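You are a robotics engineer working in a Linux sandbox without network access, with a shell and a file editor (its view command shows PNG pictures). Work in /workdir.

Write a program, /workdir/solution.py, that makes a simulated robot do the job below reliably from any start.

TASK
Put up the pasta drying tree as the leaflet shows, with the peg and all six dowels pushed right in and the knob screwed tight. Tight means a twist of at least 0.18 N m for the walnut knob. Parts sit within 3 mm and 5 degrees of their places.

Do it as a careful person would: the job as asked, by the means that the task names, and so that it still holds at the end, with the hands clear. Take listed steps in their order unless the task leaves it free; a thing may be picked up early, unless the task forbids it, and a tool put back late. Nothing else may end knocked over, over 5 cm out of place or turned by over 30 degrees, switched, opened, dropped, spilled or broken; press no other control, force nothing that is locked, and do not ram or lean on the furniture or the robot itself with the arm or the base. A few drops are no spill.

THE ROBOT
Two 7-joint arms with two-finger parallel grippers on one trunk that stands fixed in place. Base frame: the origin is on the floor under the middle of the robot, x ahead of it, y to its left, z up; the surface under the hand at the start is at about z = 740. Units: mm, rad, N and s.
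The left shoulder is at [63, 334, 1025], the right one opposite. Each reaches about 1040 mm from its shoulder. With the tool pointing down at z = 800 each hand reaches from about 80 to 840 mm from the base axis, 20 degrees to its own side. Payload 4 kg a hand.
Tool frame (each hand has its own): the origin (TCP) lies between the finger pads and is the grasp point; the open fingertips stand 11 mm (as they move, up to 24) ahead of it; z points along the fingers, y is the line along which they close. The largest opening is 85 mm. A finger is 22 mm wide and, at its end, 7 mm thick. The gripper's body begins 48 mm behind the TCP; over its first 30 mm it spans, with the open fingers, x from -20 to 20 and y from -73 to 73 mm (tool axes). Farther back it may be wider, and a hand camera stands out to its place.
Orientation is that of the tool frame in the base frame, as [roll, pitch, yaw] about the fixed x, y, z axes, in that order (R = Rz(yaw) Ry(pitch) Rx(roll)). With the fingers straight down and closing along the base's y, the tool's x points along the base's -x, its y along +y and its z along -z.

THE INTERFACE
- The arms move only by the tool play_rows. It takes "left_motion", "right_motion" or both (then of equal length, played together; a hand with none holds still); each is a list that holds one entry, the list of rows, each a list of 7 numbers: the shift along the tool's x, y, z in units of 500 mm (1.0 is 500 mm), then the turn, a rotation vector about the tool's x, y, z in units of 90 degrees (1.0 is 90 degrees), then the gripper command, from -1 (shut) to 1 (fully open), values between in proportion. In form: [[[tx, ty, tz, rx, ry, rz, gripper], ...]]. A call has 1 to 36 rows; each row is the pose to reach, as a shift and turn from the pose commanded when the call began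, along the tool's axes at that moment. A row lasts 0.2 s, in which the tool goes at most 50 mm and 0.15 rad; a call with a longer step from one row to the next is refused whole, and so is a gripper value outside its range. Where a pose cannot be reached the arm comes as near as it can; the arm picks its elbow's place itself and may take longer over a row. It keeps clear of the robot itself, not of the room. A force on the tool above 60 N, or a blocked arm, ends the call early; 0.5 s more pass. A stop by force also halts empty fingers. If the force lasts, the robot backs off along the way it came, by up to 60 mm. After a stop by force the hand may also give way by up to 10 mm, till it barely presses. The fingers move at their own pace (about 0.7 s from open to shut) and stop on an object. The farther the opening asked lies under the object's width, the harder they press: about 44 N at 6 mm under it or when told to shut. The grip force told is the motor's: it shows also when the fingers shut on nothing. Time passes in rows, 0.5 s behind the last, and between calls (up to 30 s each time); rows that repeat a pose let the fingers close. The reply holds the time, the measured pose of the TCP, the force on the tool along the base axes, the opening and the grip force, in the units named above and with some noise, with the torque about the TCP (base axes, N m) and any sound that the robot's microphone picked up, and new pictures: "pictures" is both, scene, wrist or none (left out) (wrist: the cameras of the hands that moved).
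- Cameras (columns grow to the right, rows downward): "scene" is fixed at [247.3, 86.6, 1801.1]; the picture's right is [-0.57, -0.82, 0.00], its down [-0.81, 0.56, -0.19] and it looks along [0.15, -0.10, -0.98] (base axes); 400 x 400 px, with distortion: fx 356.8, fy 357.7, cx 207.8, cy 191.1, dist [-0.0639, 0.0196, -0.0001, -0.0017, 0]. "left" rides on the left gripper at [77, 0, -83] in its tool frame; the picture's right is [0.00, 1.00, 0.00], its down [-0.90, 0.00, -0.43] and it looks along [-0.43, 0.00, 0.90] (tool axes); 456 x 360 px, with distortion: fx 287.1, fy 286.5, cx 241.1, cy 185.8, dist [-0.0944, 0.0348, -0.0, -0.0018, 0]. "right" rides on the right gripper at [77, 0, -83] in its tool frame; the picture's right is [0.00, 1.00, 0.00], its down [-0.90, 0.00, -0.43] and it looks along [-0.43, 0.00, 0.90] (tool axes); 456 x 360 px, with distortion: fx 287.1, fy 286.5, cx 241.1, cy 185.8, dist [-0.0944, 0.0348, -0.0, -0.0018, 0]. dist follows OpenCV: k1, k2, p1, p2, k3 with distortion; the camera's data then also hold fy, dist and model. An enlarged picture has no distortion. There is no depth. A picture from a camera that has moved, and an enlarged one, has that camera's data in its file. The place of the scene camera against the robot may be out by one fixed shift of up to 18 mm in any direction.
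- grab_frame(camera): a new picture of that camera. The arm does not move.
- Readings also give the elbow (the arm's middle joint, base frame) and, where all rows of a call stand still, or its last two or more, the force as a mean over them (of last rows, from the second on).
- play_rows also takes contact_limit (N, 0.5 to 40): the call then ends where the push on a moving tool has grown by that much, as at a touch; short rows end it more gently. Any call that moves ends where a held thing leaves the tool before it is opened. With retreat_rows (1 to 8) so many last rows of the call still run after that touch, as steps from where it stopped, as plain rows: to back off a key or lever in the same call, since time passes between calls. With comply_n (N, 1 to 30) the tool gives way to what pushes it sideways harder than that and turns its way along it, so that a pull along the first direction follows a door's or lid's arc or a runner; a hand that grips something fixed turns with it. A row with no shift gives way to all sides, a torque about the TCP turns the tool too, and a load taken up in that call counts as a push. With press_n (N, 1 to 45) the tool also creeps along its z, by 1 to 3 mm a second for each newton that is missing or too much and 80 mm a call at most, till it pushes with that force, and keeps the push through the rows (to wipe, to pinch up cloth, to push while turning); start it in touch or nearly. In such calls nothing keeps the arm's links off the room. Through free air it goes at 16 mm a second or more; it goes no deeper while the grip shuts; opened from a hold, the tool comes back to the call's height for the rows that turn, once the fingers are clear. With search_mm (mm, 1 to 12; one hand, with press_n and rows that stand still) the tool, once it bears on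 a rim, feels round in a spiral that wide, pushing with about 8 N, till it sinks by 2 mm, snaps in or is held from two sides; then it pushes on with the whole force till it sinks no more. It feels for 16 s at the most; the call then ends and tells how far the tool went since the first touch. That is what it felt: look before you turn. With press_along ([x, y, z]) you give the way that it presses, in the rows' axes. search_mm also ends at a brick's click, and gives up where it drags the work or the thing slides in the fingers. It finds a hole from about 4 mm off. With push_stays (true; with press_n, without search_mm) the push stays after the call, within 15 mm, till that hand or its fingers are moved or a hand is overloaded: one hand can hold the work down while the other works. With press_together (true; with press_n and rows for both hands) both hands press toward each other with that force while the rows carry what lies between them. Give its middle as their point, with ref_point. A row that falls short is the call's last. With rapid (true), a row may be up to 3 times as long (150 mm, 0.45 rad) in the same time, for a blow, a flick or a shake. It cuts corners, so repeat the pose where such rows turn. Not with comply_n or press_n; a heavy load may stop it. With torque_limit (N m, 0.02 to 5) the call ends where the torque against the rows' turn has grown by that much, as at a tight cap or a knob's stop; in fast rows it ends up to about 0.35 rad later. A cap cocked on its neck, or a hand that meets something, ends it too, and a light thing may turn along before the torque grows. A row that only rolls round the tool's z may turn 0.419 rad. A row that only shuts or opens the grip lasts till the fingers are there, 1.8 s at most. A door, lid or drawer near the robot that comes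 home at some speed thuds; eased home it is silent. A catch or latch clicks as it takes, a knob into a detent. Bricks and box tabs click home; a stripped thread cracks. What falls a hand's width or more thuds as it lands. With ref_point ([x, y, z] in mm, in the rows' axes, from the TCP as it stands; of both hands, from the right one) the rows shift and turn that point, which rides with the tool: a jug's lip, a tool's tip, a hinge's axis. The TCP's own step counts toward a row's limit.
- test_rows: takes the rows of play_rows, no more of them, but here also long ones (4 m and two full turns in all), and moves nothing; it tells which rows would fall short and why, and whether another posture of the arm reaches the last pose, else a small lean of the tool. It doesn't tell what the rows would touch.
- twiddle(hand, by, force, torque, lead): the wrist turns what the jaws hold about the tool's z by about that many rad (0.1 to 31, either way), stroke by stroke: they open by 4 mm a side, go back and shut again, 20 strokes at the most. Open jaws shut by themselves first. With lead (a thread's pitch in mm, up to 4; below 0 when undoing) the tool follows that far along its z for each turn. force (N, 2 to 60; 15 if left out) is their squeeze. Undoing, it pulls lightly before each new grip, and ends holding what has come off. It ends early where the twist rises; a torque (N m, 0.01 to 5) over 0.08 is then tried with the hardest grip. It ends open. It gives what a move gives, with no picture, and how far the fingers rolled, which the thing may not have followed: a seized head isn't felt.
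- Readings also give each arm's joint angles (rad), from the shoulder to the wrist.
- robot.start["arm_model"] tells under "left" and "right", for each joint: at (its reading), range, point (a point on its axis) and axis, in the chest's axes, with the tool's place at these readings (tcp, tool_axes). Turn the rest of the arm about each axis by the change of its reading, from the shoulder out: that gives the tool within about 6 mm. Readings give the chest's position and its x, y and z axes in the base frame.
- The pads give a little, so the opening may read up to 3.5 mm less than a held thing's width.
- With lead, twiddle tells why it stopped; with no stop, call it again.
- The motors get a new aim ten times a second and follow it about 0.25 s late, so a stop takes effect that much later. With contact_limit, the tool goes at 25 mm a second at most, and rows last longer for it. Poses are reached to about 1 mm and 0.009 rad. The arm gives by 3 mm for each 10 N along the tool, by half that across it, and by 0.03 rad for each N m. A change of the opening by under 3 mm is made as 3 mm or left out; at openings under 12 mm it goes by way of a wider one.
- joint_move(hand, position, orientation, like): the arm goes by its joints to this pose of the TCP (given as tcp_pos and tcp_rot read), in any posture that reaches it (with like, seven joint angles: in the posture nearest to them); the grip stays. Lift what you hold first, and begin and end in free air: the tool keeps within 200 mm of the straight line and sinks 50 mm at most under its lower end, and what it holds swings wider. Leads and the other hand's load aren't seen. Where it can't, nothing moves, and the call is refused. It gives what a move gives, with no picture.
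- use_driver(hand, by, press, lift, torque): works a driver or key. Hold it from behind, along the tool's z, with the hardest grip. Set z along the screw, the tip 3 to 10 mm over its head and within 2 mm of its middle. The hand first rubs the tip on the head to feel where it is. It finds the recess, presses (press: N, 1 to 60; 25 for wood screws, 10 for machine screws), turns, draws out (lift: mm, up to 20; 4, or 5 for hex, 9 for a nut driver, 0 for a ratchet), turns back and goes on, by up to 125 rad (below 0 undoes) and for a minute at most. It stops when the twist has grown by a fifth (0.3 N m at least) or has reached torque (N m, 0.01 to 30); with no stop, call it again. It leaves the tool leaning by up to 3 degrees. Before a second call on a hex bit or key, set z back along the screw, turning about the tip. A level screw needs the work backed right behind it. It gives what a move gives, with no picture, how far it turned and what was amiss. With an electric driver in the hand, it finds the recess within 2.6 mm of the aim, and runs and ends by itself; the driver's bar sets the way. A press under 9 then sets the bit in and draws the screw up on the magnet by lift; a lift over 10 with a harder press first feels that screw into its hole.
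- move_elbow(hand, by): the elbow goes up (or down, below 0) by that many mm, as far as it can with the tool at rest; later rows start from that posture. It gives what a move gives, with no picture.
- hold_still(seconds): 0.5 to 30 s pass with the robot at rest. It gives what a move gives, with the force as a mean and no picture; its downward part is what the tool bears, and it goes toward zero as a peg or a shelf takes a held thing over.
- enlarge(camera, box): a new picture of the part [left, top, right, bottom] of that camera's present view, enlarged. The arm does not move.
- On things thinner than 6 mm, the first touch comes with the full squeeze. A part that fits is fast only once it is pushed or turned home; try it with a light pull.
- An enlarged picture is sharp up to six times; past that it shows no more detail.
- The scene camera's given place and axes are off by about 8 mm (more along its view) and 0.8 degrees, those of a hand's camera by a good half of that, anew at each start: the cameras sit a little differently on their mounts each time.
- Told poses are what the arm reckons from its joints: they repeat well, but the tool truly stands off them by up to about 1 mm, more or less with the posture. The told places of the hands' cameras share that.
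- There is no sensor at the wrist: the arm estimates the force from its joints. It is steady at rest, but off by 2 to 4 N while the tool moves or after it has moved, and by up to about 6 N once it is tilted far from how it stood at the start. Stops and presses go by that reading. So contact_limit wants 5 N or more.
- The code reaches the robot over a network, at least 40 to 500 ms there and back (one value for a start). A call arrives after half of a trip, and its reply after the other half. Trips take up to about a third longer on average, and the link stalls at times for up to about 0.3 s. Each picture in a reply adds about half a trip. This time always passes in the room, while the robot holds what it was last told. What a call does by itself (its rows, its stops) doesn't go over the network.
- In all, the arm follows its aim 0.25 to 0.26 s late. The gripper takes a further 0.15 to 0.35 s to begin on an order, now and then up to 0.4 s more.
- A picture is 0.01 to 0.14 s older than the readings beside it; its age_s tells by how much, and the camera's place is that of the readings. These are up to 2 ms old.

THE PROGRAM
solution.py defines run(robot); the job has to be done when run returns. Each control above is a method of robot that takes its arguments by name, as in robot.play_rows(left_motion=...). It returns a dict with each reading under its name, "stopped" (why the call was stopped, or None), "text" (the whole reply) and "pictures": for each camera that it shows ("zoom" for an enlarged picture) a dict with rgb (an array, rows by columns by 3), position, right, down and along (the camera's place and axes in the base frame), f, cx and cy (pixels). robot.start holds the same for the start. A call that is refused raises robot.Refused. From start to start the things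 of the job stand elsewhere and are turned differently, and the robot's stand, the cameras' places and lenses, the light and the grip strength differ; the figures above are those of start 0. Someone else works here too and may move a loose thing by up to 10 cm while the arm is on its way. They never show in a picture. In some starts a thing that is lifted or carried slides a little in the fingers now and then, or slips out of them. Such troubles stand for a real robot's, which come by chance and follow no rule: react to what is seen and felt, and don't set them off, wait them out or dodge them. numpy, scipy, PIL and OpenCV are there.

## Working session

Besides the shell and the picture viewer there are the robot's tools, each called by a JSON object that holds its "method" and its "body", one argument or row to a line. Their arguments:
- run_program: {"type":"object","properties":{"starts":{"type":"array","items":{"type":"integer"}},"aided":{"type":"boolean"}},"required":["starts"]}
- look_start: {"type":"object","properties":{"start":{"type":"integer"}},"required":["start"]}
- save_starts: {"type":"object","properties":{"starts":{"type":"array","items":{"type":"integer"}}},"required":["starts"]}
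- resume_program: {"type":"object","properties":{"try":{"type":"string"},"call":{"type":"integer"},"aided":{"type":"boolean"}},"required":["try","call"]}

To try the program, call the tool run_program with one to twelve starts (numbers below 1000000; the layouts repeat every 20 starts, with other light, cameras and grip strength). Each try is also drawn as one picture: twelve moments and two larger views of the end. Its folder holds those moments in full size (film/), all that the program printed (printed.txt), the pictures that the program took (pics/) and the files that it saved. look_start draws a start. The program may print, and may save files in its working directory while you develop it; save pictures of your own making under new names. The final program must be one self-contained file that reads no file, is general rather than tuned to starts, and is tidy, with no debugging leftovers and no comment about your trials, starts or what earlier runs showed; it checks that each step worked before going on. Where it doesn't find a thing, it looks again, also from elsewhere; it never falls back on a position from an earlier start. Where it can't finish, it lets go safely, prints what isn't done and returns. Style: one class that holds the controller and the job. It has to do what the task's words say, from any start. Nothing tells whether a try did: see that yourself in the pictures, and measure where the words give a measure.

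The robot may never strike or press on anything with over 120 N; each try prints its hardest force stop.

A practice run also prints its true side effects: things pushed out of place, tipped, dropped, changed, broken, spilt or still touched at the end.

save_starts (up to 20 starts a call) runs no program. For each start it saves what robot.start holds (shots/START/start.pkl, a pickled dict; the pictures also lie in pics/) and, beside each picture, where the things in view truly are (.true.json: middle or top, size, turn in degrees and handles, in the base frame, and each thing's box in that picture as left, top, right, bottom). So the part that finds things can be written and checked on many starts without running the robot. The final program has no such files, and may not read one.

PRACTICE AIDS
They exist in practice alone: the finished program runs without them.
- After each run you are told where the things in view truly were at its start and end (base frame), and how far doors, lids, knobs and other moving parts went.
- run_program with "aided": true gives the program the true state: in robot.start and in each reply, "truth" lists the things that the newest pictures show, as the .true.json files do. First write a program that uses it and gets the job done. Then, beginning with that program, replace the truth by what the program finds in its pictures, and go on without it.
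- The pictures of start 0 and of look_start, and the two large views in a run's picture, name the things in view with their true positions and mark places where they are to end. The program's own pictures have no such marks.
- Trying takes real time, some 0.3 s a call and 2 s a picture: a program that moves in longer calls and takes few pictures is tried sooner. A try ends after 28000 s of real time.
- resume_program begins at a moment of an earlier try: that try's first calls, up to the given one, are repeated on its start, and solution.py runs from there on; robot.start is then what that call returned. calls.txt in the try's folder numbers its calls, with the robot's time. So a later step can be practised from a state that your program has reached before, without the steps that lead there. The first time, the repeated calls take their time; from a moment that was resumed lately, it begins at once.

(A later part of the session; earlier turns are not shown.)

{"method": "run_program", "body": {
  "starts": [0,2,6,12,14,16]
}}

```text
start 0: the program ran to its end; ended at 1248 s after 521 calls; force stops 0; side effects: none; picture: runs/022_start0/film.png
truly, at the start (base frame, mm): marble foot middle [521.0, -22.0, 773.0], turned -9.0 degrees; beech post middle [633.0, -284.0, 751.0], turned 9.0 degrees; walnut peg middle [473.0, -151.0, 748.0], turned -90.0 degrees; walnut head middle [390.0, -310.0, 753.0], turned 130.0 degrees; beech dowel middle [351.0, 300.0, 761.0], turned 5.0 degrees; beech dowel middle [354.0, 266.0, 761.0], turned 5.0 degrees; beech dowel middle [357.0, 233.0, 761.0], turned 5.0 degrees; beech dowel middle [360.0, 199.0, 761.0], turned 5.0 degrees; beech dowel middle [363.0, 165.0, 761.0], turned 5.0 degrees; beech dowel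 middle [365.0, 131.0, 761.0], turned 5.0 degrees; walnut knob middle [381.0, -102.0, 754.0], turned -141.0 degrees; dowel rest middle [358.0, 215.0, 750.0], turned -85.0 degrees; leaflet middle [856.0, -99.0, 873.0], turned -109.0 degrees
truly, at the end (base frame, mm): marble foot middle [524.0, -14.0, 773.0], turned 77.0 degrees; beech post middle [524.0, -14.0, 880.0], turned -103.0 degrees; walnut peg middle [532.0, -16.0, 787.0], turned 77.0 degrees; walnut head middle [524.0, -14.0, 969.0], turned 76.0 degrees; beech dowel middle [499.0, 67.0, 969.0], turned 108.0 degrees; beech dowel middle [582.0, 48.0, 970.0], turned 46.0 degrees; beech dowel middle [441.0, 6.0, 969.0], turned 166.0 degrees; beech dowel middle [608.0, -33.0, 967.0], turned -13.0 degrees; beech dowel middle [548.0, -96.0, 969.0], turned -74.0 degrees; beech dowel middle [465.0, -76.0, 968.0], turned -133.0 degrees; walnut knob middle [524.0, -14.0, 996.0], turned -72.0 degrees; dowel rest middle [358.0, 216.0, 750.0], turned -85.0 degrees
calls 520 t 1247.8 tree ['foot', 'post', 'peg', 'head', 'knob', 'dowel 1', 'dowel 3', 'dowel 5', 'dowel 2', 'dowel 6', 'dowel 4']

start 2: the program ran to its end; ended at 1615 s after 596 calls; force stops 0; side effects: none; picture: runs/022_start2/film.png
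truly, at the start (base frame, mm): marble foot middle [380.0, -53.0, 773.0], turned -166.0 degrees; beech post middle [417.0, -358.0, 751.0], turned 22.0 degrees; walnut peg middle [447.0, -201.0, 748.0], turned 34.0 degrees; walnut head middle [614.0, -59.0, 753.0], turned -110.0 degrees; beech dowel middle [567.0, 282.0, 761.0], turned -26.0 degrees; beech dowel middle [552.0, 251.0, 761.0], turned -26.0 degrees; beech dowel middle [538.0, 221.0, 761.0], turned -26.0 degrees; beech dowel middle [523.0, 190.0, 761.0], turned -26.0 degrees; beech dowel middle [508.0, 159.0, 761.0], turned -26.0 degrees; beech dowel middle [494.0, 129.0, 761.0], turned -26.0 degrees; walnut knob middle [547.0, -317.0, 754.0], turned 54.0 degrees; dowel rest middle [530.0, 205.0, 750.0], turned -116.0 degrees
truly, at the end (base frame, mm): marble foot middle [382.0, -46.0, 773.0], turned -103.0 degrees; beech post middle [382.0, -46.0, 880.0], turned -103.0 degrees; walnut peg middle [393.0, -48.0, 787.0], turned 76.0 degrees; walnut head middle [382.0, -46.0, 969.0], turned -104.0 degrees; beech dowel middle [357.0, 36.0, 968.0], turned -73.0 degrees; beech dowel middle [441.0, 15.0, 970.0], turned -134.0 degrees; beech dowel middle [465.0, -65.0, 968.0], turned 167.0 degrees; beech dowel middle [406.0, -128.0, 969.0], turned 106.0 degrees; beech dowel middle [323.0, -110.0, 966.0], turned 47.0 degrees; beech dowel middle [299.0, -27.0, 968.0], turned -12.0 degrees; walnut knob middle [382.0, -46.0, 996.0], turned 27.0 degrees
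calls 594 t 1614.6 tree ['foot', 'post', 'peg', 'head', 'knob', 'dowel 5', 'dowel 2', 'dowel 1', 'dowel 3', 'dowel 6', 'dowel 4']
Mishap: the hands were stopped: stopped in row 6 (left hand): the arm was blocked; the commanded pose is now the measured one. #270
Mishap: the hands were stopped: stopped in row 6 (left hand): the arm was blocked; the commanded pose is now the measured one. #328 #594

start 6: the program ran to its end; ended at 1047 s after 421 calls; force stops 0; side effects: gk tree peg on the floor; picture: runs/022_start6/film.png
truly, at the start (base frame, mm): marble foot middle [698.0, -56.0, 773.0], turned 46.0 degrees; beech post middle [640.0, -306.0, 751.0], turned -1.0 degrees; walnut peg middle [458.0, -311.0, 748.0], turned -97.0 degrees; walnut head middle [485.0, -19.0, 753.0], turned -54.0 degrees; beech dowel middle [579.0, 328.0, 761.0], turned -30.0 degrees; beech dowel middle [562.0, 299.0, 761.0], turned -30.0 degrees; beech dowel middle [545.0, 269.0, 761.0], turned -30.0 degrees; beech dowel middle [528.0, 240.0, 761.0], turned -30.0 degrees; beech dowel middle [511.0, 210.0, 761.0], turned -30.0 degrees; beech dowel middle [494.0, 181.0, 761.0], turned -30.0 degrees; walnut knob middle [770.0, -274.0, 754.0], turned -166.0 degrees; dowel rest middle [536.0, 254.0, 750.0], turned -120.0 degrees
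truly, at the end (base frame, mm): marble foot middle [486.0, -54.0, 773.0], turned 25.0 degrees; beech post middle [486.0, -54.0, 880.0], turned -155.0 degrees; walnut peg middle [158.0, -470.0, 10.0], turned 51.0 degrees; walnut head middle [480.0, -419.0, 753.0], turned -29.0 degrees; beech dowel middle [579.0, 328.0, 761.0], turned -30.0 degrees; beech dowel middle [562.0, 299.0, 761.0], turned -30.0 degrees; beech dowel middle [545.0, 269.0, 761.0], turned -30.0 degrees; beech dowel middle [528.0, 240.0, 761.0], turned -30.0 degrees; beech dowel middle [511.0, 210.0, 761.0], turned -30.0 degrees; beech dowel middle [494.0, 181.0, 761.0], turned -30.0 degrees; walnut knob middle [770.0, -274.0, 754.0], turned -166.0 degrees
calls 421 t 1046.7 tree ['foot', 'post']
Mishap: the peg has left the fingers. #121
Mishap: the peg is not to be seen. #231
Mishap: the peg is not to be seen. #310
Mishap: the peg could not be taken. #420
Not done: peg, head, knob, dowel 1, dowel 2, dowel 3, dowel 4, dowel 5, dowel 6. #421

start 12: the program ran to its end; ended at 1361 s after 568 calls; force stops 0; side effects: none; picture: runs/022_start12/film.png
truly, at the start (base frame, mm): marble foot middle [414.0, -72.0, 773.0], turned -136.0 degrees; beech post middle [535.0, -367.0, 751.0], turned -14.0 degrees; walnut peg middle [379.0, -285.0, 748.0], turned 6.0 degrees; walnut head middle [607.0, -93.0, 753.0], turned 42.0 degrees; beech dowel middle [536.0, 302.0, 761.0], turned -31.0 degrees; beech dowel middle [518.0, 273.0, 761.0], turned -31.0 degrees; beech dowel middle [501.0, 244.0, 761.0], turned -31.0 degrees; beech dowel middle [483.0, 214.0, 761.0], turned -31.0 degrees; beech dowel middle [466.0, 185.0, 761.0], turned -31.0 degrees; beech dowel middle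 [448.0, 156.0, 761.0], turned -31.0 degrees; walnut knob middle [452.0, -235.0, 754.0], turned 67.0 degrees; dowel rest middle [492.0, 228.0, 750.0], turned -121.0 degrees; leaflet middle [809.0, -73.0, 873.0], turned -80.0 degrees
truly, at the end (base frame, mm): marble foot middle [438.0, -49.0, 773.0], turned 76.0 degrees; beech post middle [438.0, -49.0, 880.0], turned -104.0 degrees; walnut peg middle [446.0, -51.0, 787.0], turned 76.0 degrees; walnut head middle [438.0, -49.0, 969.0], turned -164.0 degrees; beech dowel middle [413.0, 32.0, 969.0], turned -73.0 degrees; beech dowel middle [496.0, 13.0, 970.0], turned -133.0 degrees; beech dowel middle [521.0, -69.0, 968.0], turned -13.0 degrees; beech dowel middle [462.0, -131.0, 969.0], turned -74.0 degrees; beech dowel middle [379.0, -110.0, 969.0], turned -134.0 degrees; beech dowel middle [356.0, -28.0, 969.0], turned 166.0 degrees; walnut knob middle [438.0, -49.0, 996.0], turned 55.0 degrees
calls 565 t 1360.9 tree ['foot', 'post', 'peg', 'head', 'knob', 'dowel 4', 'dowel 3', 'dowel 1', 'dowel 5', 'dowel 6', 'dowel 2']
Mishap: the foot has left the fingers. #43 #565

start 14: the program ran to its end; ended at 1124 s after 488 calls; force stops 0; side effects: none; picture: runs/022_start14/film.png
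truly, at the start (base frame, mm): marble foot middle [498.0, 34.0, 773.0], turned -151.0 degrees; beech post middle [481.0, -239.0, 751.0], turned 21.0 degrees; walnut peg middle [285.0, -158.0, 748.0], turned 109.0 degrees; walnut head middle [645.0, -137.0, 753.0], turned 82.0 degrees; beech dowel middle [366.0, 405.0, 761.0], turned 4.0 degrees; beech dowel middle [368.0, 371.0, 761.0], turned 4.0 degrees; beech dowel middle [370.0, 337.0, 761.0], turned 4.0 degrees; beech dowel middle [373.0, 303.0, 761.0], turned 4.0 degrees; beech dowel middle [375.0, 269.0, 761.0], turned 4.0 degrees; beech dowel middle [378.0, 235.0, 761.0], turned 4.0 degrees; walnut knob middle [264.0, -289.0, 754.0], turned 168.0 degrees; dowel rest middle [372.0, 319.0, 750.0], turned -86.0 degrees; leaflet middle [843.0, 11.0, 873.0], turned -105.0 degrees
truly, at the end (base frame, mm): marble foot middle [501.0, 41.0, 773.0], turned -104.0 degrees; beech post middle [501.0, 41.0, 880.0], turned -103.0 degrees; walnut peg middle [509.0, 39.0, 787.0], turned 76.0 degrees; walnut head middle [501.0, 41.0, 969.0], turned -44.0 degrees; beech dowel middle [478.0, 122.0, 970.0], turned 106.0 degrees; beech dowel middle [560.0, 102.0, 969.0], turned 47.0 degrees; beech dowel middle [584.0, 21.0, 969.0], turned -13.0 degrees; beech dowel middle [525.0, -41.0, 969.0], turned -74.0 degrees; beech dowel middle [442.0, -20.0, 969.0], turned -135.0 degrees; beech dowel middle [419.0, 62.0, 970.0], turned 166.0 degrees; walnut knob middle [501.0, 41.0, 996.0], turned 35.0 degrees; dowel rest middle [372.0, 320.0, 750.0], turned -86.0 degrees
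calls 488 t 1123.8 tree ['foot', 'post', 'peg', 'head', 'knob', 'dowel 2', 'dowel 4', 'dowel 1', 'dowel 3', 'dowel 5', 'dowel 6']

start 16: the program ran to its end; ended at 1007 s after 368 calls; force stops 0; side effects: none; picture: runs/022_start16/film.png
truly, at the start (base frame, mm): marble foot middle [336.0, 45.0, 773.0], turned -164.0 degrees; beech post middle [567.0, -304.0, 751.0], turned 19.0 degrees; walnut peg middle [309.0, -287.0, 748.0], turned 85.0 degrees; walnut head middle [500.0, -58.0, 753.0], turned -89.0 degrees; beech dowel middle [503.0, 397.0, 761.0], turned -20.0 degrees; beech dowel middle [491.0, 365.0, 761.0], turned -20.0 degrees; beech dowel middle [479.0, 333.0, 761.0], turned -20.0 degrees; beech dowel middle [468.0, 302.0, 761.0], turned -20.0 degrees; beech dowel middle [456.0, 270.0, 761.0], turned -20.0 degrees; beech dowel middle [444.0, 238.0, 761.0], turned -20.0 degrees; walnut knob middle [382.0, -394.0, 754.0], turned -80.0 degrees; dowel rest middle [473.0, 317.0, 750.0], turned -110.0 degrees; leaflet middle [757.0, 14.0, 873.0], turned -90.0 degrees
truly, at the end (base frame, mm): marble foot middle [333.0, 64.0, 773.0], turned -163.0 degrees; beech post middle [333.0, 64.0, 880.0], turned -103.0 degrees; walnut peg middle [314.0, -287.0, 748.0], turned 83.0 degrees; walnut head middle [500.0, -58.0, 753.0], turned -89.0 degrees; beech dowel middle [503.0, 397.0, 761.0], turned -20.0 degrees; beech dowel middle [491.0, 365.0, 761.0], turned -20.0 degrees; beech dowel middle [479.0, 333.0, 761.0], turned -20.0 degrees; beech dowel middle [468.0, 302.0, 761.0], turned -20.0 degrees; beech dowel middle [456.0, 270.0, 761.0], turned -20.0 degrees; beech dowel middle [444.0, 238.0, 761.0], turned -20.0 degrees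; walnut knob middle [382.0, -394.0, 754.0], turned -80.0 degrees; dowel rest middle [473.0, 317.0, 750.0], turned -110.0 degrees
calls 368 t 1007.0 tree ['foot', 'post']
Mishap: the peg does not go right in. #119
Mishap: the peg does not go right in. #195
Mishap: the peg does not go right in. #275
Mishap: the peg does not go right in. #355
Not done: peg, head, knob, dowel 1, dowel 2, dowel 3, dowel 4, dowel 5, dowel 6. #368
```

```bash
cd /workdir && ls && wc -l src/*.py && cat src/a_geom.py
```

```text
build.py
d1.py
d2.py
d3.py
d4.py
d5.py
d_a.txt
d_b.txt
dims.py
dry.py
dry2.py
dry3.py
dryall.sh
e1.py
e2.py
e3.py
e4.py
e5.py
ed.py
he7.pkl
ik2.py
kin.py
layouts.txt
lg.sh
mont.py
pics
probe2.py
probe_base.py
runs
shots
solution.py
src
src_bak_019
st.py
start0
t1.py
t2.py
t3.py
t4.py
t5.py
view
vis.py
  514 src/a_geom.py
  964 src/b_job.py
  106 src/debug.py
 1584 total
"""Puts up the pasta drying tree: post, peg, head, knob and six dowels, in the leaflet's order.

Poses are 4 x 4 matrices in the base frame; lengths are in mm. Parts are found by colour and then
measured by fitting the edges of their models to enlarged pictures of the hand cameras.
"""
from itertools import islice
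from types import SimpleNamespace as Record

import cv2
import numpy as np
from scipy.optimize import least_squares
from scipy.spatial import cKDTree
from scipy.spatial.distance import cdist
from scipy.spatial.transform import Rotation

# ---------------------------------------------------------------- poses

EYE = np.eye(4)
UP = np.array([0.0, 0.0, 1.0])
norm = np.linalg.norm
inv = np.linalg.inv


def rotation(vector):
    return cv2.Rodrigues(np.asarray(vector, float))[0]


def rotvec(matrix):
    return Rotation.from_matrix(matrix[:3, :3]).as_rotvec()


def frame(origin=(0, 0, 0), axes=EYE):
    pose = np.eye(4)
    pose[:3, :3], pose[:3, 3] = axes[:3, :3], origin
    return pose


def shift(x=0.0, y=0.0, z=0.0):
    return frame((x, y, z))


def turn(axis, degrees):
    return frame(axes=rotation(np.eye(3)["xyz".index(axis)] * np.radians(degrees)))


def twist(six):
    return frame(six[:3], rotation(six[3:6]))


def moved(pose, points):
    return np.asarray(points, float) @ pose[:3, :3].T + pose[:3, 3]


def facing(heading, tilt=0.0):
    """Tool axes: fingers down, leaning towards the heading by tilt, with the camera behind them."""
    return turn("z", heading) @ turn("y", 180 - tilt)


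def bearing(vector):
    return np.degrees(np.arctan2(vector[1], vector[0]))


def wrapped(degrees, period=360):
    return (degrees + period / 2) % period - period / 2


def gap(a, b):
    """Distance (mm) and angle (degrees) between two poses."""
    return norm(a[:3, 3] - b[:3, 3]), np.degrees(norm(rotvec(inv(a) @ b)))


def between(a, b, share):
    return frame(a[:3, 3] + share * (b[:3, 3] - a[:3, 3]), a[:3, :3] @ rotation(share * rotvec(inv(a) @ b)))


# ---------------------------------------------------------------- shapes


def solid(sides, profile, at=EYE, hole=False, rings=None):
    """A prism (or, with no sides, a turned body) along z. The profile lists (z, radius to the surface);
    rings are the profile's corners that show as sharp edges."""
    z, r = np.array(profile, float).T
    return Record(sides=sides, z=z, r=r, at=at, back=inv(at), hole=hole,
                  rings=range(len(z)) if rings is None else rings)


def block(low, high, at=EYE):
    low, high = np.array(low, float), np.array(high, float)
    return solid(4, [(-1, 1), (1, 1)], at @ frame((low + high) / 2, np.diag((high - low) / 2)))


def placed(shape, pose):
    return [solid(s.sides, np.c_[s.z, s.r], pose @ s.at, s.hole, s.rings) for s in shape]


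ACROSS = turn("y", 90)
FOOT = [solid(0, [(0, 80), (23.9, 80), (25.8, 78.1)], rings=[1]),
        solid(0, [(25.8, 27), (27.2, 27)], rings=[]),
        solid(6, [(25.8, 15.5), (66, 15.5)], rings=[1]),
        solid(6, [(26, 11.25), (64, 11.25), (66, 13.25), (67, 13.25)], hole=True, rings=[1, 2]),
        solid(4, [(-17, 4.8), (-15.5, 4.8), (-14, 3.4), (14, 3.4), (15.5, 4.8), (17, 4.8)],
              shift(z=47) @ ACROSS, hole=True, rings=[1, 4])]
POST = [solid(6, [(0, 9.5), (1.5, 11), (189.4, 11), (190, 10.4)]),
        solid(6, [(190, 7), (214, 7), (215.5, 5.5)]),
        solid(0, [(215.5, 2.8), (228, 2.8)], rings=[]),
        solid(4, [(-12, 4.5), (-11, 4.5), (-10.2, 3.7), (10.2, 3.7), (11, 4.5), (12, 4.5)],
              shift(z=21) @ ACROSS, hole=True, rings=[1, 2, 3, 4])]
PEG = [solid(4, [(-22, 6.8), (-20.8, 8), (-0.5, 8), (0, 7.5)], rings=[0, 1, 2]),
       solid(4, [(0, 3.25), (38.7, 3.25), (40, 1.95)], rings=[1, 2])]
HEAD = [solid(6, [(0, 27.8), (1.2, 29), (24.8, 29), (26, 27.8)]),
        solid(6, [(-1, 8.75), (0, 8.75), (1.5, 7.25), (24.5, 7.25), (26, 8.75), (27, 8.75)],
              hole=True, rings=[1, 2, 3, 4])]
HEAD += [solid(0, [(11, 5.1), (27.8, 5.1), (29, 6.35), (30, 6.35)], shift(z=13) @ turn("z", 60 * k) @ ACROSS,
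               hole=True, rings=[1, 2]) for k in range(6)]
KNOB = [solid(0, [(0, 11.6), (4, 11.6), (8.9, 14.95), (23, 14.95), (26.5, 13.6), (29, 10.2)], rings=[])]
DOWEL = [solid(0, [(-75, 4), (-74, 5), (74, 5), (75, 4)], rings=[])]
REST = [block((-56, -105, 0), (56, 105, 4))] + [block((x, -105, 4), (x + 12, 105, 21)) for x in (-56, 44)]


def within(body, points, skin):
    local = moved(body.back, points)
    if body.sides:
        angle = np.arange(body.sides // 2) * 2 * np.pi / body.sides
        radius = np.abs(local[..., :2] @ np.array([np.cos(angle), np.sin(angle)])).max(-1)
    else:
        radius = np.hypot(local[..., 0], local[..., 1])
    z = local[..., 2]
    return (z > body.z[0] + skin) & (z < body.z[-1] - skin) & (radius < np.interp(z, body.z, body.r) - skin)


def inside(shape, points):
    found = np.any([within(s, points, 0.06) for s in shape if not s.hole], 0)
    for body in shape:
        if body.hole and found.any():
            found[found] = ~within(body, points[found], -0.02)
    return found


def corners(body, count=96):
    """The body's rings of corners, as an array (rings, corners, 3)."""
    n = body.sides or count
    angle = (np.arange(n) + 0.5) * 2 * np.pi / n
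    ring = np.c_[np.cos(angle), np.sin(angle), 0 * angle] / np.cos(np.pi / n) ** (1 if body.sides else 0.5)
    return moved(body.at, ring * body.r[:, None, None] + UP * body.z[:, None, None])


def extent(shape):
    return np.vstack([corners(s, 16).reshape(-1, 3) for s in shape if not s.hole])


def spaced(starts, ends, step):
    """Evenly spaced points on a set of segments, with their directions."""
    length = norm(ends - starts, axis=1)
    total = np.cumsum(length)
    along = np.arange(step / 2, total[-1], step)
    k = np.searchsorted(total, along)
    direction = (ends - starts)[k] / length[k, None]
    return ends[k] - direction * (total[k] - along)[:, None], direction


def outline(shape, camera, step):
    """Points and directions on all edges of a placed shape that the camera could see."""
    starts, ends = [], []
    for body in shape:
        rings = corners(body)
        loops = [rings[k] for k in body.rings]
        if body.sides and not body.hole:
            starts.append(rings[:-1].reshape(-1, 3))
            ends.append(rings[1:].reshape(-1, 3))
        elif not body.hole:
            points = rings.reshape(-1, 3)
            local = moved(inv(camera), points)
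            flat = 1000 * local[:, :2] / np.maximum(local[:, 2:], 5)
            loops.append(points[cv2.convexHull(flat.astype(np.float32), returnPoints=False)[:, 0]])
        starts += loops
        ends += [np.roll(loop, 1, 0) for loop in loops]
    return spaced(np.vstack(starts), np.vstack(ends), step)


def surface(shape, step=7.0):
    """A cloud of points on the outside of a placed shape."""
    cloud = []
    for body in shape:
        if not body.hole:
            rings = corners(body, 48)
            rings = np.concatenate([0 * rings[:1] + rings[0].mean(0), rings, 0 * rings[:1] + rings[-1].mean(0)])
            for a, b in zip(rings[:-1], rings[1:]):
                for share in np.linspace(0, 1, int(norm(b - a, axis=1).max() / step) + 2):
                    loop = a + share * (b - a)
                    cloud.append(spaced(loop, np.roll(loop, 1, 0), step)[0])
    return np.vstack(cloud)


# ---------------------------------------------------------------- the robot's own shape

SIDE = {"left": 1, "right": -1}
JOINT_SIGNS = {"left": np.array([-1, 1, 1, 1, 1, 1, 1]), "right": np.array([1, 1, -1, 1, -1, 1, -1])}
JOINT_RANGE = np.array([3.054, 2.199, 3.054, 2.53, 3.054, 2.042, 3.054])
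UPPER_ARM, FOREARM, HAND = 420.8, 314.3, 309.5


def shoulder(hand):
    return np.array([60.0, 335.0 * SIDE[hand], 1025.0])


def forward(hand, joints):
    """The tool's pose, the elbow and the wrist at these joint angles."""
    angle, axes, points = joints * JOINT_SIGNS[hand], np.eye(3), [shoulder(hand)]
    for k, length in enumerate((UPPER_ARM, FOREARM, HAND)):
        axes = axes @ rotation((0, 0, angle[2 * k])) @ rotation((0, angle[2 * k + 1], 0))
        points.append(points[-1] + length * axes[:, 2])
    return frame(points[3], axes @ rotation((0, 0, angle[6] + np.pi))), points[1], points[2]


def inverse(hand, pose, swivel):
    """The joint angles that give a tool pose with the elbow swung outwards by swivel degrees, with the wrist
    bent either way, and the elbow's place."""
    span = pose[:3, 3] - HAND * pose[:3, 2] - shoulder(hand)
    reach = norm(span)
    if not 250 < reach < UPPER_ARM + FOREARM - 4:
        return []
    line = span / reach
    along = (UPPER_ARM ** 2 - FOREARM ** 2 + reach ** 2) / (2 * reach)
    rise = rotation(-line * SIDE[hand] * np.radians(swivel)) @ (UP - line * line[2])
    elbow = along * line + np.sqrt(UPPER_ARM ** 2 - along ** 2) * rise / norm(rise)
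    angles, axes = [], np.eye(3)
    for link in (elbow, span - elbow, pose[:3, 2]):
        x, y, z = axes.T @ link
        angles += [np.arctan2(y, x), np.arctan2(np.hypot(x, y), z)]
        axes = axes @ rotation((0, 0, angles[-2])) @ rotation((0, angles[-1], 0))
    joints = np.r_[angles, np.radians(bearing(-axes.T @ pose[:3, 0]))] * JOINT_SIGNS[hand]
    flipped = wrapped(joints * [1, 1, 1, 1, 1, -1, 1] + [0, 0, 0, 0, np.pi, 0, np.pi], 2 * np.pi)
    return [(option, shoulder(hand) + elbow) for option in (joints, flipped)]


def stages(hand, start, goal):
    """Splits a move of the joints into stages, in each of which the tool keeps near a straight line."""
    track = np.array([forward(hand, joints)[0][:3, 3] for joints in np.linspace(start, goal, 15)])
    if norm(track - np.linspace(track[0], track[-1], 15), axis=1).max() < 170:
        return [goal]
    return stages(hand, start, (start + goal) / 2) + stages(hand, (start + goal) / 2, goal)


def fingertip(opening):
    """How far the fingertips stand ahead of the TCP."""
    return np.sqrt(57.15 ** 2 - (opening / 2 - 5.1) ** 2) - 32.0


def fingers(opening):
    """Blocks round the fingers and their links, in the tool frame."""
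    y, tip = opening / 2, fingertip(opening)
    lean = np.degrees(np.arcsin((y - 5.1) / 57.15))
    one = [block((-11.8, y, tip - 39), (11.8, y + 8.5, tip + 0.8)),
           block((-14.5, y + 2, tip - 56), (14.5, y + 15, tip - 16)),
           block((-14.5, y + 8, tip - 62), (14.5, y + 34, tip - 40)),
           block((-20.5, -7, -60), (20.5, 7, 7), shift(0, y + 7.6, tip - 44) @ turn("x", -lean)),
           block((-14.5, y + 20, -75), (14.5, 56 + y / 2, tip - 45))]
    return one + placed(one, turn("z", 180))


def hand_balls(opening):
    """Balls (x, y, z, radius) round the hand, in the tool frame."""
    y, tip = opening / 2, fingertip(opening)
    half = [(x, y + 4, tip - z, 5.5) for x in (-6, 6) for z in (5.5, 14)]
    half += [(x, y + 7.5, tip - z, 8) for x in (-6, 6) for z in (23, 34)]
    half += [(x, y + 8, tip - 46, 10) for x in (-11, 11)]
    half += [(0, y + 21, tip - 53, 15), (0, 42 + y / 4, -56, 19), (0, 20, -68, 22), (60, 25, -145, 27)]
    middle = [(0, 0, z, 42) for z in range(-115, -290, -32)]
    middle += [(-40, 0, -88, 21), (-40, 0, -108, 21), (85, 0, -95, 24), (55, 0, -112, 15)]
    return np.vstack([half, np.array(half) * [1, -1, 1, 1], middle])


def ball_chain(a, b, radius):
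    count = int(norm(np.subtract(b, a)) / radius) + 2
    return np.c_[np.linspace(a, b, count), np.full(count, float(radius))]


def ball_gap(a, b):
    return (norm(a[:, None, :3] - b[:, :3], axis=2) - a[:, 3:] - b[:, 3]).min()


# ---------------------------------------------------------------- pictures

WIDTH, HEIGHT = 456, 360
RAY_STEPS = np.r_[0.0, 0.3 * 1.25 ** np.arange(20), np.arange(26, 190, 5)]


def pixels(view, points):
    local = moved(inv(view.camera), points)
    return local[..., :2] / np.maximum(local[..., 2:], 5) * view.f + view.centre


def on_level(view, uv, z):
    """Where the rays through these pixels meet the level z."""
    flat = (np.asarray(uv, float) - view.centre) / view.f
    rays = np.concatenate([flat, np.ones_like(flat[..., :1])], -1) @ view.camera[:3, :3].T
    return view.camera[:3, 3] + rays * (z - view.camera[2, 3]) / np.minimum(rays[..., 2:], -0.05)


def silhouette(view, shape):
    mask = np.zeros((HEIGHT, WIDTH), np.uint8)
    for body in shape:
        if not body.hole:
            uv = np.clip(pixels(view, corners(body, 24).reshape(-1, 3)), -5000, 5000)
            cv2.fillConvexPoly(mask, cv2.convexHull(uv.round().astype(np.int32)), 1)
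    return mask


def grown(mask, size):
    return cv2.dilate(mask.astype(np.uint8), cv2.getStructuringElement(cv2.MORPH_ELLIPSE, (size, size))) > 0


def tones(rgb):
    """Redness, yellowness and lightness of each pixel, on a log scale."""
    log = np.log(cv2.GaussianBlur(rgb.astype(np.float32), (0, 0), 1.0) + 6)
    return np.dstack([log[..., 0] - log[..., 1], log[..., 1] - log[..., 2], log[..., 1]])


def material(view, name, strictness=0):
    """The mask of a material in a picture, told by its colour against that of the table."""
    red, yellow, light = np.moveaxis(view.tones, 2, 0)
    if name == "walnut":
        mask = (red > 0.07 + 0.025 * strictness) & (yellow < 0.6 * red) & (light < 0.4)
    elif name == "marble":
        mask = (light > 0.42 + 0.1 * strictness) & (red < 0.13) & (yellow < 0.17)
    elif name == "table":
        mask = (abs(red) < 0.07) & (abs(yellow) < 0.09) & (light < 0.42)
    else:
        mask = (red > 0.11) & (yellow > 0.17) & (yellow > 0.6 * red)
        if name == "beech":
            mask &= light - 3 * red > -0.6 + 0.17 * strictness
    return mask & ~view.blind


def blobs(view, mask, level):
    """The patches of a mask, with their holes filled, measured as if they lay at this level."""
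    mask = cv2.morphologyEx(mask.astype(np.uint8), cv2.MORPH_OPEN, np.ones((2, 2), np.uint8), anchor=(0, 0))
    mask = cv2.morphologyEx(mask, cv2.MORPH_CLOSE, np.ones((3, 3), np.uint8))
    rim = grown(np.pad(view.blind[1:-1, 1:-1], 1, constant_values=True), 5)
    found = []
    for contour in cv2.findContours(mask, cv2.RETR_EXTERNAL, cv2.CHAIN_APPROX_NONE)[0]:
        if len(contour) >= 16:
            uv = contour[:, 0]
            edge = on_level(view, uv, level)[:, :2].astype(np.float32)
            m = cv2.moments(edge)
            if m["m00"] > 120:
                size = cv2.minAreaRect(edge)[1]
                patch = cv2.drawContours(np.zeros_like(mask), [contour], 0, 1, -1) > 0
                found.append(Record(middle=np.array([m["m10"] / m["m00"], m["m01"] / m["m00"], level]),
                                    heading=np.degrees(np.arctan2(2 * m["mu11"], m["mu20"] - m["mu02"]) / 2),
                                    area=m["m00"], length=max(size), width=min(size), edge=edge, patch=patch,
                                    whole=not rim[uv[:, 1], uv[:, 0]].any()))
    return found


def disc(view, mask, level, radius):
    """The middle of the disc at this level that the mask fills best, with the least of it round about."""
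    x, y = np.mgrid[150:900:4, -600:600:4]
    uv = pixels(view, np.dstack([x, y, 0 * x + level])).astype(np.float32)
    plan = cv2.remap(mask.astype(np.float32), uv[..., 0], uv[..., 1], cv2.INTER_NEAREST)
    out = 4 * np.hypot(*np.mgrid[-30:31, -30:31]) - radius
    best = cv2.filter2D(plan, -1, (out < 0) - 1.5 * ((out > 4) & (out < 36))).argmax()
    return np.array([x.flat[best], y.flat[best], level])


def edge_peaks(view, uv, normals, reach):
    """Offsets along the normals, and strengths (0 to 1), of the colour edges near these pixels."""
    offsets = np.arange(-reach - 2, reach + 2.01, 0.5)
    tangents = normals[:, ::-1] * [1, -1]
    grid = (uv[:, None, None] + normals[:, None, None] * offsets[:, None, None]
            + tangents[:, None, None] * np.array([-2, 0, 2])[:, None]).reshape(len(uv), -1, 2).astype(np.float32)
    colours = cv2.remap(view.smooth, grid[..., 0], grid[..., 1], cv2.INTER_CUBIC, borderMode=cv2.BORDER_REPLICATE)
    colours = colours.reshape(len(uv), len(offsets), 3, 3).mean(2)
    slope = norm(colours[:, 2:] - colours[:, :-2], axis=2)
    before, here, after = slope[:, :-2], slope[:, 1:-1], slope[:, 2:]
    strength = np.where((here > before) & (here >= after), here, 0)
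    place = offsets[2:-2] + 0.25 * (before - after) / np.minimum(before - 2 * here + after, -1e-6)
    best = np.argsort(-strength, 1)[:, :3 + int(reach / 5)]
    strength = np.take_along_axis(strength, best, 1)
    return np.take_along_axis(place, best, 1), strength ** 2 / (strength ** 2 + 16)


def seen_edges(view, shape, others):
    """The visible edge points of a placed shape, their pixels and their normals in the picture."""
    eye = view.camera[:3, 3]
    depth = norm(extent(shape) - eye, axis=1).mean()
    points, directions = outline(shape, view.camera, 4 * depth / view.f)
    uv = pixels(view, points)
    keep = ((uv > 5) & (uv < [WIDTH - 6, HEIGHT - 6])).all(1)
    for blocker in [shape, view.fingers, *others]:
        rays = (eye - points[keep]) / norm(eye - points[keep], axis=1)[:, None]
        keep[keep] = ~inside(blocker, points[keep, None] + rays[:, None] * RAY_STEPS[:, None]).any(1)
    tangents = pixels(view, points[keep] + 0.1 * directions[keep]) - uv[keep]
    return points[keep], uv[keep], tangents[:, ::-1] * [1, -1] / (norm(tangents, axis=1)[:, None] + 1e-9)


def fit(shape, views, start, spread, pivot, others=()):
    """Refines the pose of a shape from its edges. spread gives the doubt in the start pose, as shifts and
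    turns in the frame pivot. The score is the share of the model's visible edges that the pictures confirm."""
    spread, x = np.array(spread, float), np.zeros(6)
    draws = np.random.default_rng(0).normal(size=(400, 6)) * np.linspace(0, 1.3, 400)[:, None]

    def change(x):
        return pivot @ twist(x * spread) @ inv(pivot)

    def matches(delta, blur):
        error = offset - (delta @ slopes.T)[..., None]
        return strength * np.exp(-0.5 * (error / blur) ** 2)

    def settle(delta, blurs):
        for blur in blurs:
            weights = matches(delta, blur)
            rows, best = np.arange(len(weights)), weights.argmax(1)
            weighted = slopes.T * weights[rows, best] / (8 * blur ** 2)
            delta = np.linalg.solve(weighted @ slopes + np.eye(6), weighted @ offset[rows, best] - x)
        return delta

    for stage in range(3):
        slopes, samples = [], []
        for view in views:
            points, uv, normals = seen_edges(view, placed(shape, change(x) @ start), others)
            if len(points):
                nudged = [pixels(view, moved(change(x + 1e-3 * d) @ inv(change(x)), points)) for d in np.eye(6)]
                slopes.append(1e3 * ((np.array(nudged) - uv) * normals).sum(2).T)
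                samples.append((view, uv, normals))
        if sum(map(len, slopes)) < 20:
            return Record(pose=start, score=0.0, support=-1e3)
        slopes = np.vstack(slopes)
        reach = np.clip(2.5 * np.percentile(norm(slopes, axis=1), 80), 5, 60) if stage == 0 else 5
        offset, strength = (np.vstack(a) for a in zip(*[edge_peaks(*s, reach) for s in samples]))
        if stage == 0:
            order = np.argsort(-matches(draws, reach / 8).max(2).sum(1))[:6]
            tries = [settle(d, np.geomspace(max(reach / 6, 1.5), 1, 14)) for d in draws[order]]
            delta = max(tries, key=lambda d: matches(d, 1.0).max(1).sum() - 2 * d @ d)
        else:
            delta = settle(np.zeros(6), np.geomspace(2.0 / stage, 0.7, 10))
        x = x + delta
    agreement = matches(delta, 0.8).max(1)
    return Record(pose=change(x) @ start, score=agreement.mean(), support=(agreement - 0.4).sum())


def centroid(mask):
    m = cv2.moments(mask.astype(np.uint8))
    return np.array([m["m10"], m["m01"]]) / max(m["m00"], 1)


def guesses(view, blob, part, floor):
    """The ways that a part could lie on a floor to make this patch, with their overlaps, the best first."""
    found, middle = [], centroid(blob.patch)
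    for lie, headings in part.lies:
        level = floor + moved(lie, part.middle)[2]
        spot = on_level(view, middle, level)
        for heading in headings:
            pose = shift(*spot[:2], floor) @ turn("z", blob.heading + heading) @ lie
            drawn = (silhouette(view, placed(part.shape, pose)) > 0) & ~view.blind
            pose = frame(spot - on_level(view, centroid(drawn), level)) @ pose
            drawn = (silhouette(view, placed(part.shape, pose)) > 0) & ~view.blind
            found.append(Record(pose=pose, overlap=(drawn & blob.patch).sum() / (drawn | blob.patch).sum()))
    return sorted(found, key=lambda guess: -guess.overlap)


# ---------------------------------------------------------------- the parts

TABLE = 740.0
FLIP = turn("x", 180)
SIXTHS = [turn("z", 60 * k) for k in range(6)]
HALVES = SIXTHS[::3]


def grip(at, heading, tilt, width, beyond, toll=0):
    """The tool's pose on a part, with the fingertips standing `beyond` past the origin of `at`.
    A grip with a toll is taken only where the others are awkward."""
    return Record(pose=at @ facing(heading, tilt) @ shift(z=beyond - fingertip(width)), width=width, toll=toll)


def lying(height, middle):
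    return shift(z=height) @ ACROSS @ shift(z=-middle)


def part(shape, colour, middle, length, width, lies, grips, spare=(), lead=EYE, depth=0.0):
    """length and width bound its patch in a picture; lies are its poses at rest, with the headings worth
    trying; grips suit its joint, spare ones only move it; lead is the frame of the end that goes in first,
    and depth how far it goes in."""
    cloud = surface(shape, 5.0)
    skin = cloud[np.unique((cloud // 14).astype(int), axis=0, return_index=True)[1]]
    return Record(shape=shape, colour=colour, middle=np.array([0, 0, middle]), length=length, width=width,
                  lies=lies, grips=grips, spare=[*grips, *spare], lead=lead, depth=depth, cloud=cKDTree(cloud), skin=skin)


SIDEWAYS = inv(ACROSS)
PARTS = {
    "foot": part(FOOT, "marble", 26, (145, 195), (135, 185), [(EYE, [0])],
                 [grip(s @ shift(z=44), 90, 0, 31, 0) for s in SIXTHS]),
    "post": part(POST, "beech", 114, (185, 260), (16, 45), [(lying(11, 114), [0, 180])],
                 [grip(s @ shift(z=95) @ SIDEWAYS, 0, tilt, 25.4, 2.4, toll)
                  for s in SIXTHS for tilt, toll in ((-45, 0), (-33, 2))],
                 [grip(s @ shift(z=105) @ SIDEWAYS, heading, tilt, 25.4, 4)
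                  for s in SIXTHS for heading in (0, 180) for tilt in (0, -25)], FLIP, 40),
    "peg": part(PEG, "walnut", 9, (40, 85), (12, 36), [(lying(8, 9), [0, 180])],
                [grip(SIDEWAYS @ shift(-11, 0, -1), 0, 30, 16, 0)],
                [grip(SIDEWAYS @ shift(x=-9), heading, tilt, 16, beyond)
                 for heading in (0, 180) for tilt, beyond in ((0, 5), (-25, 1.5), (25, 1.5))], shift(z=40), 40),
    "head": part(HEAD, "walnut", 13, (58, 100), (50, 85), [(EYE, range(0, 60, 10))],
                 [grip(s @ shift(z=6), 90, 0, 58, 0) for s in SIXTHS],
                 [grip(s @ shift(z=13), 90, -30, 58, 4, 1) for s in SIXTHS], FLIP, 25.5),
    "knob": part(KNOB, "walnut", 14, (25, 55), (22, 42), [(EYE, [0])],
                 [grip(s @ shift(z=6), 0, 0, 30, 0) for s in SIXTHS],
                 [grip(s @ shift(z=15), 0, -30, 30, 6, 1) for s in SIXTHS], FLIP, 12),
    "dowel": part(DOWEL, "beech", 0, (130, 175), (5, 19), [(lying(5, 0), [0])],
                  [grip(SIDEWAYS @ shift(x=-x), 180, -tilt, 10, beyond, toll)
                   for x, tilt, beyond, toll in ((19, 40, 8.5, 0), (21, 35, 8.5, 0), (21, 28, -1, 5))],
                  [grip(SIDEWAYS, 0, 0, 10, 4)], shift(z=75), 19),
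    "rest": part(REST, "wood", 10, (190, 245), (105, 185), [(EYE, [90])], []),
}
```

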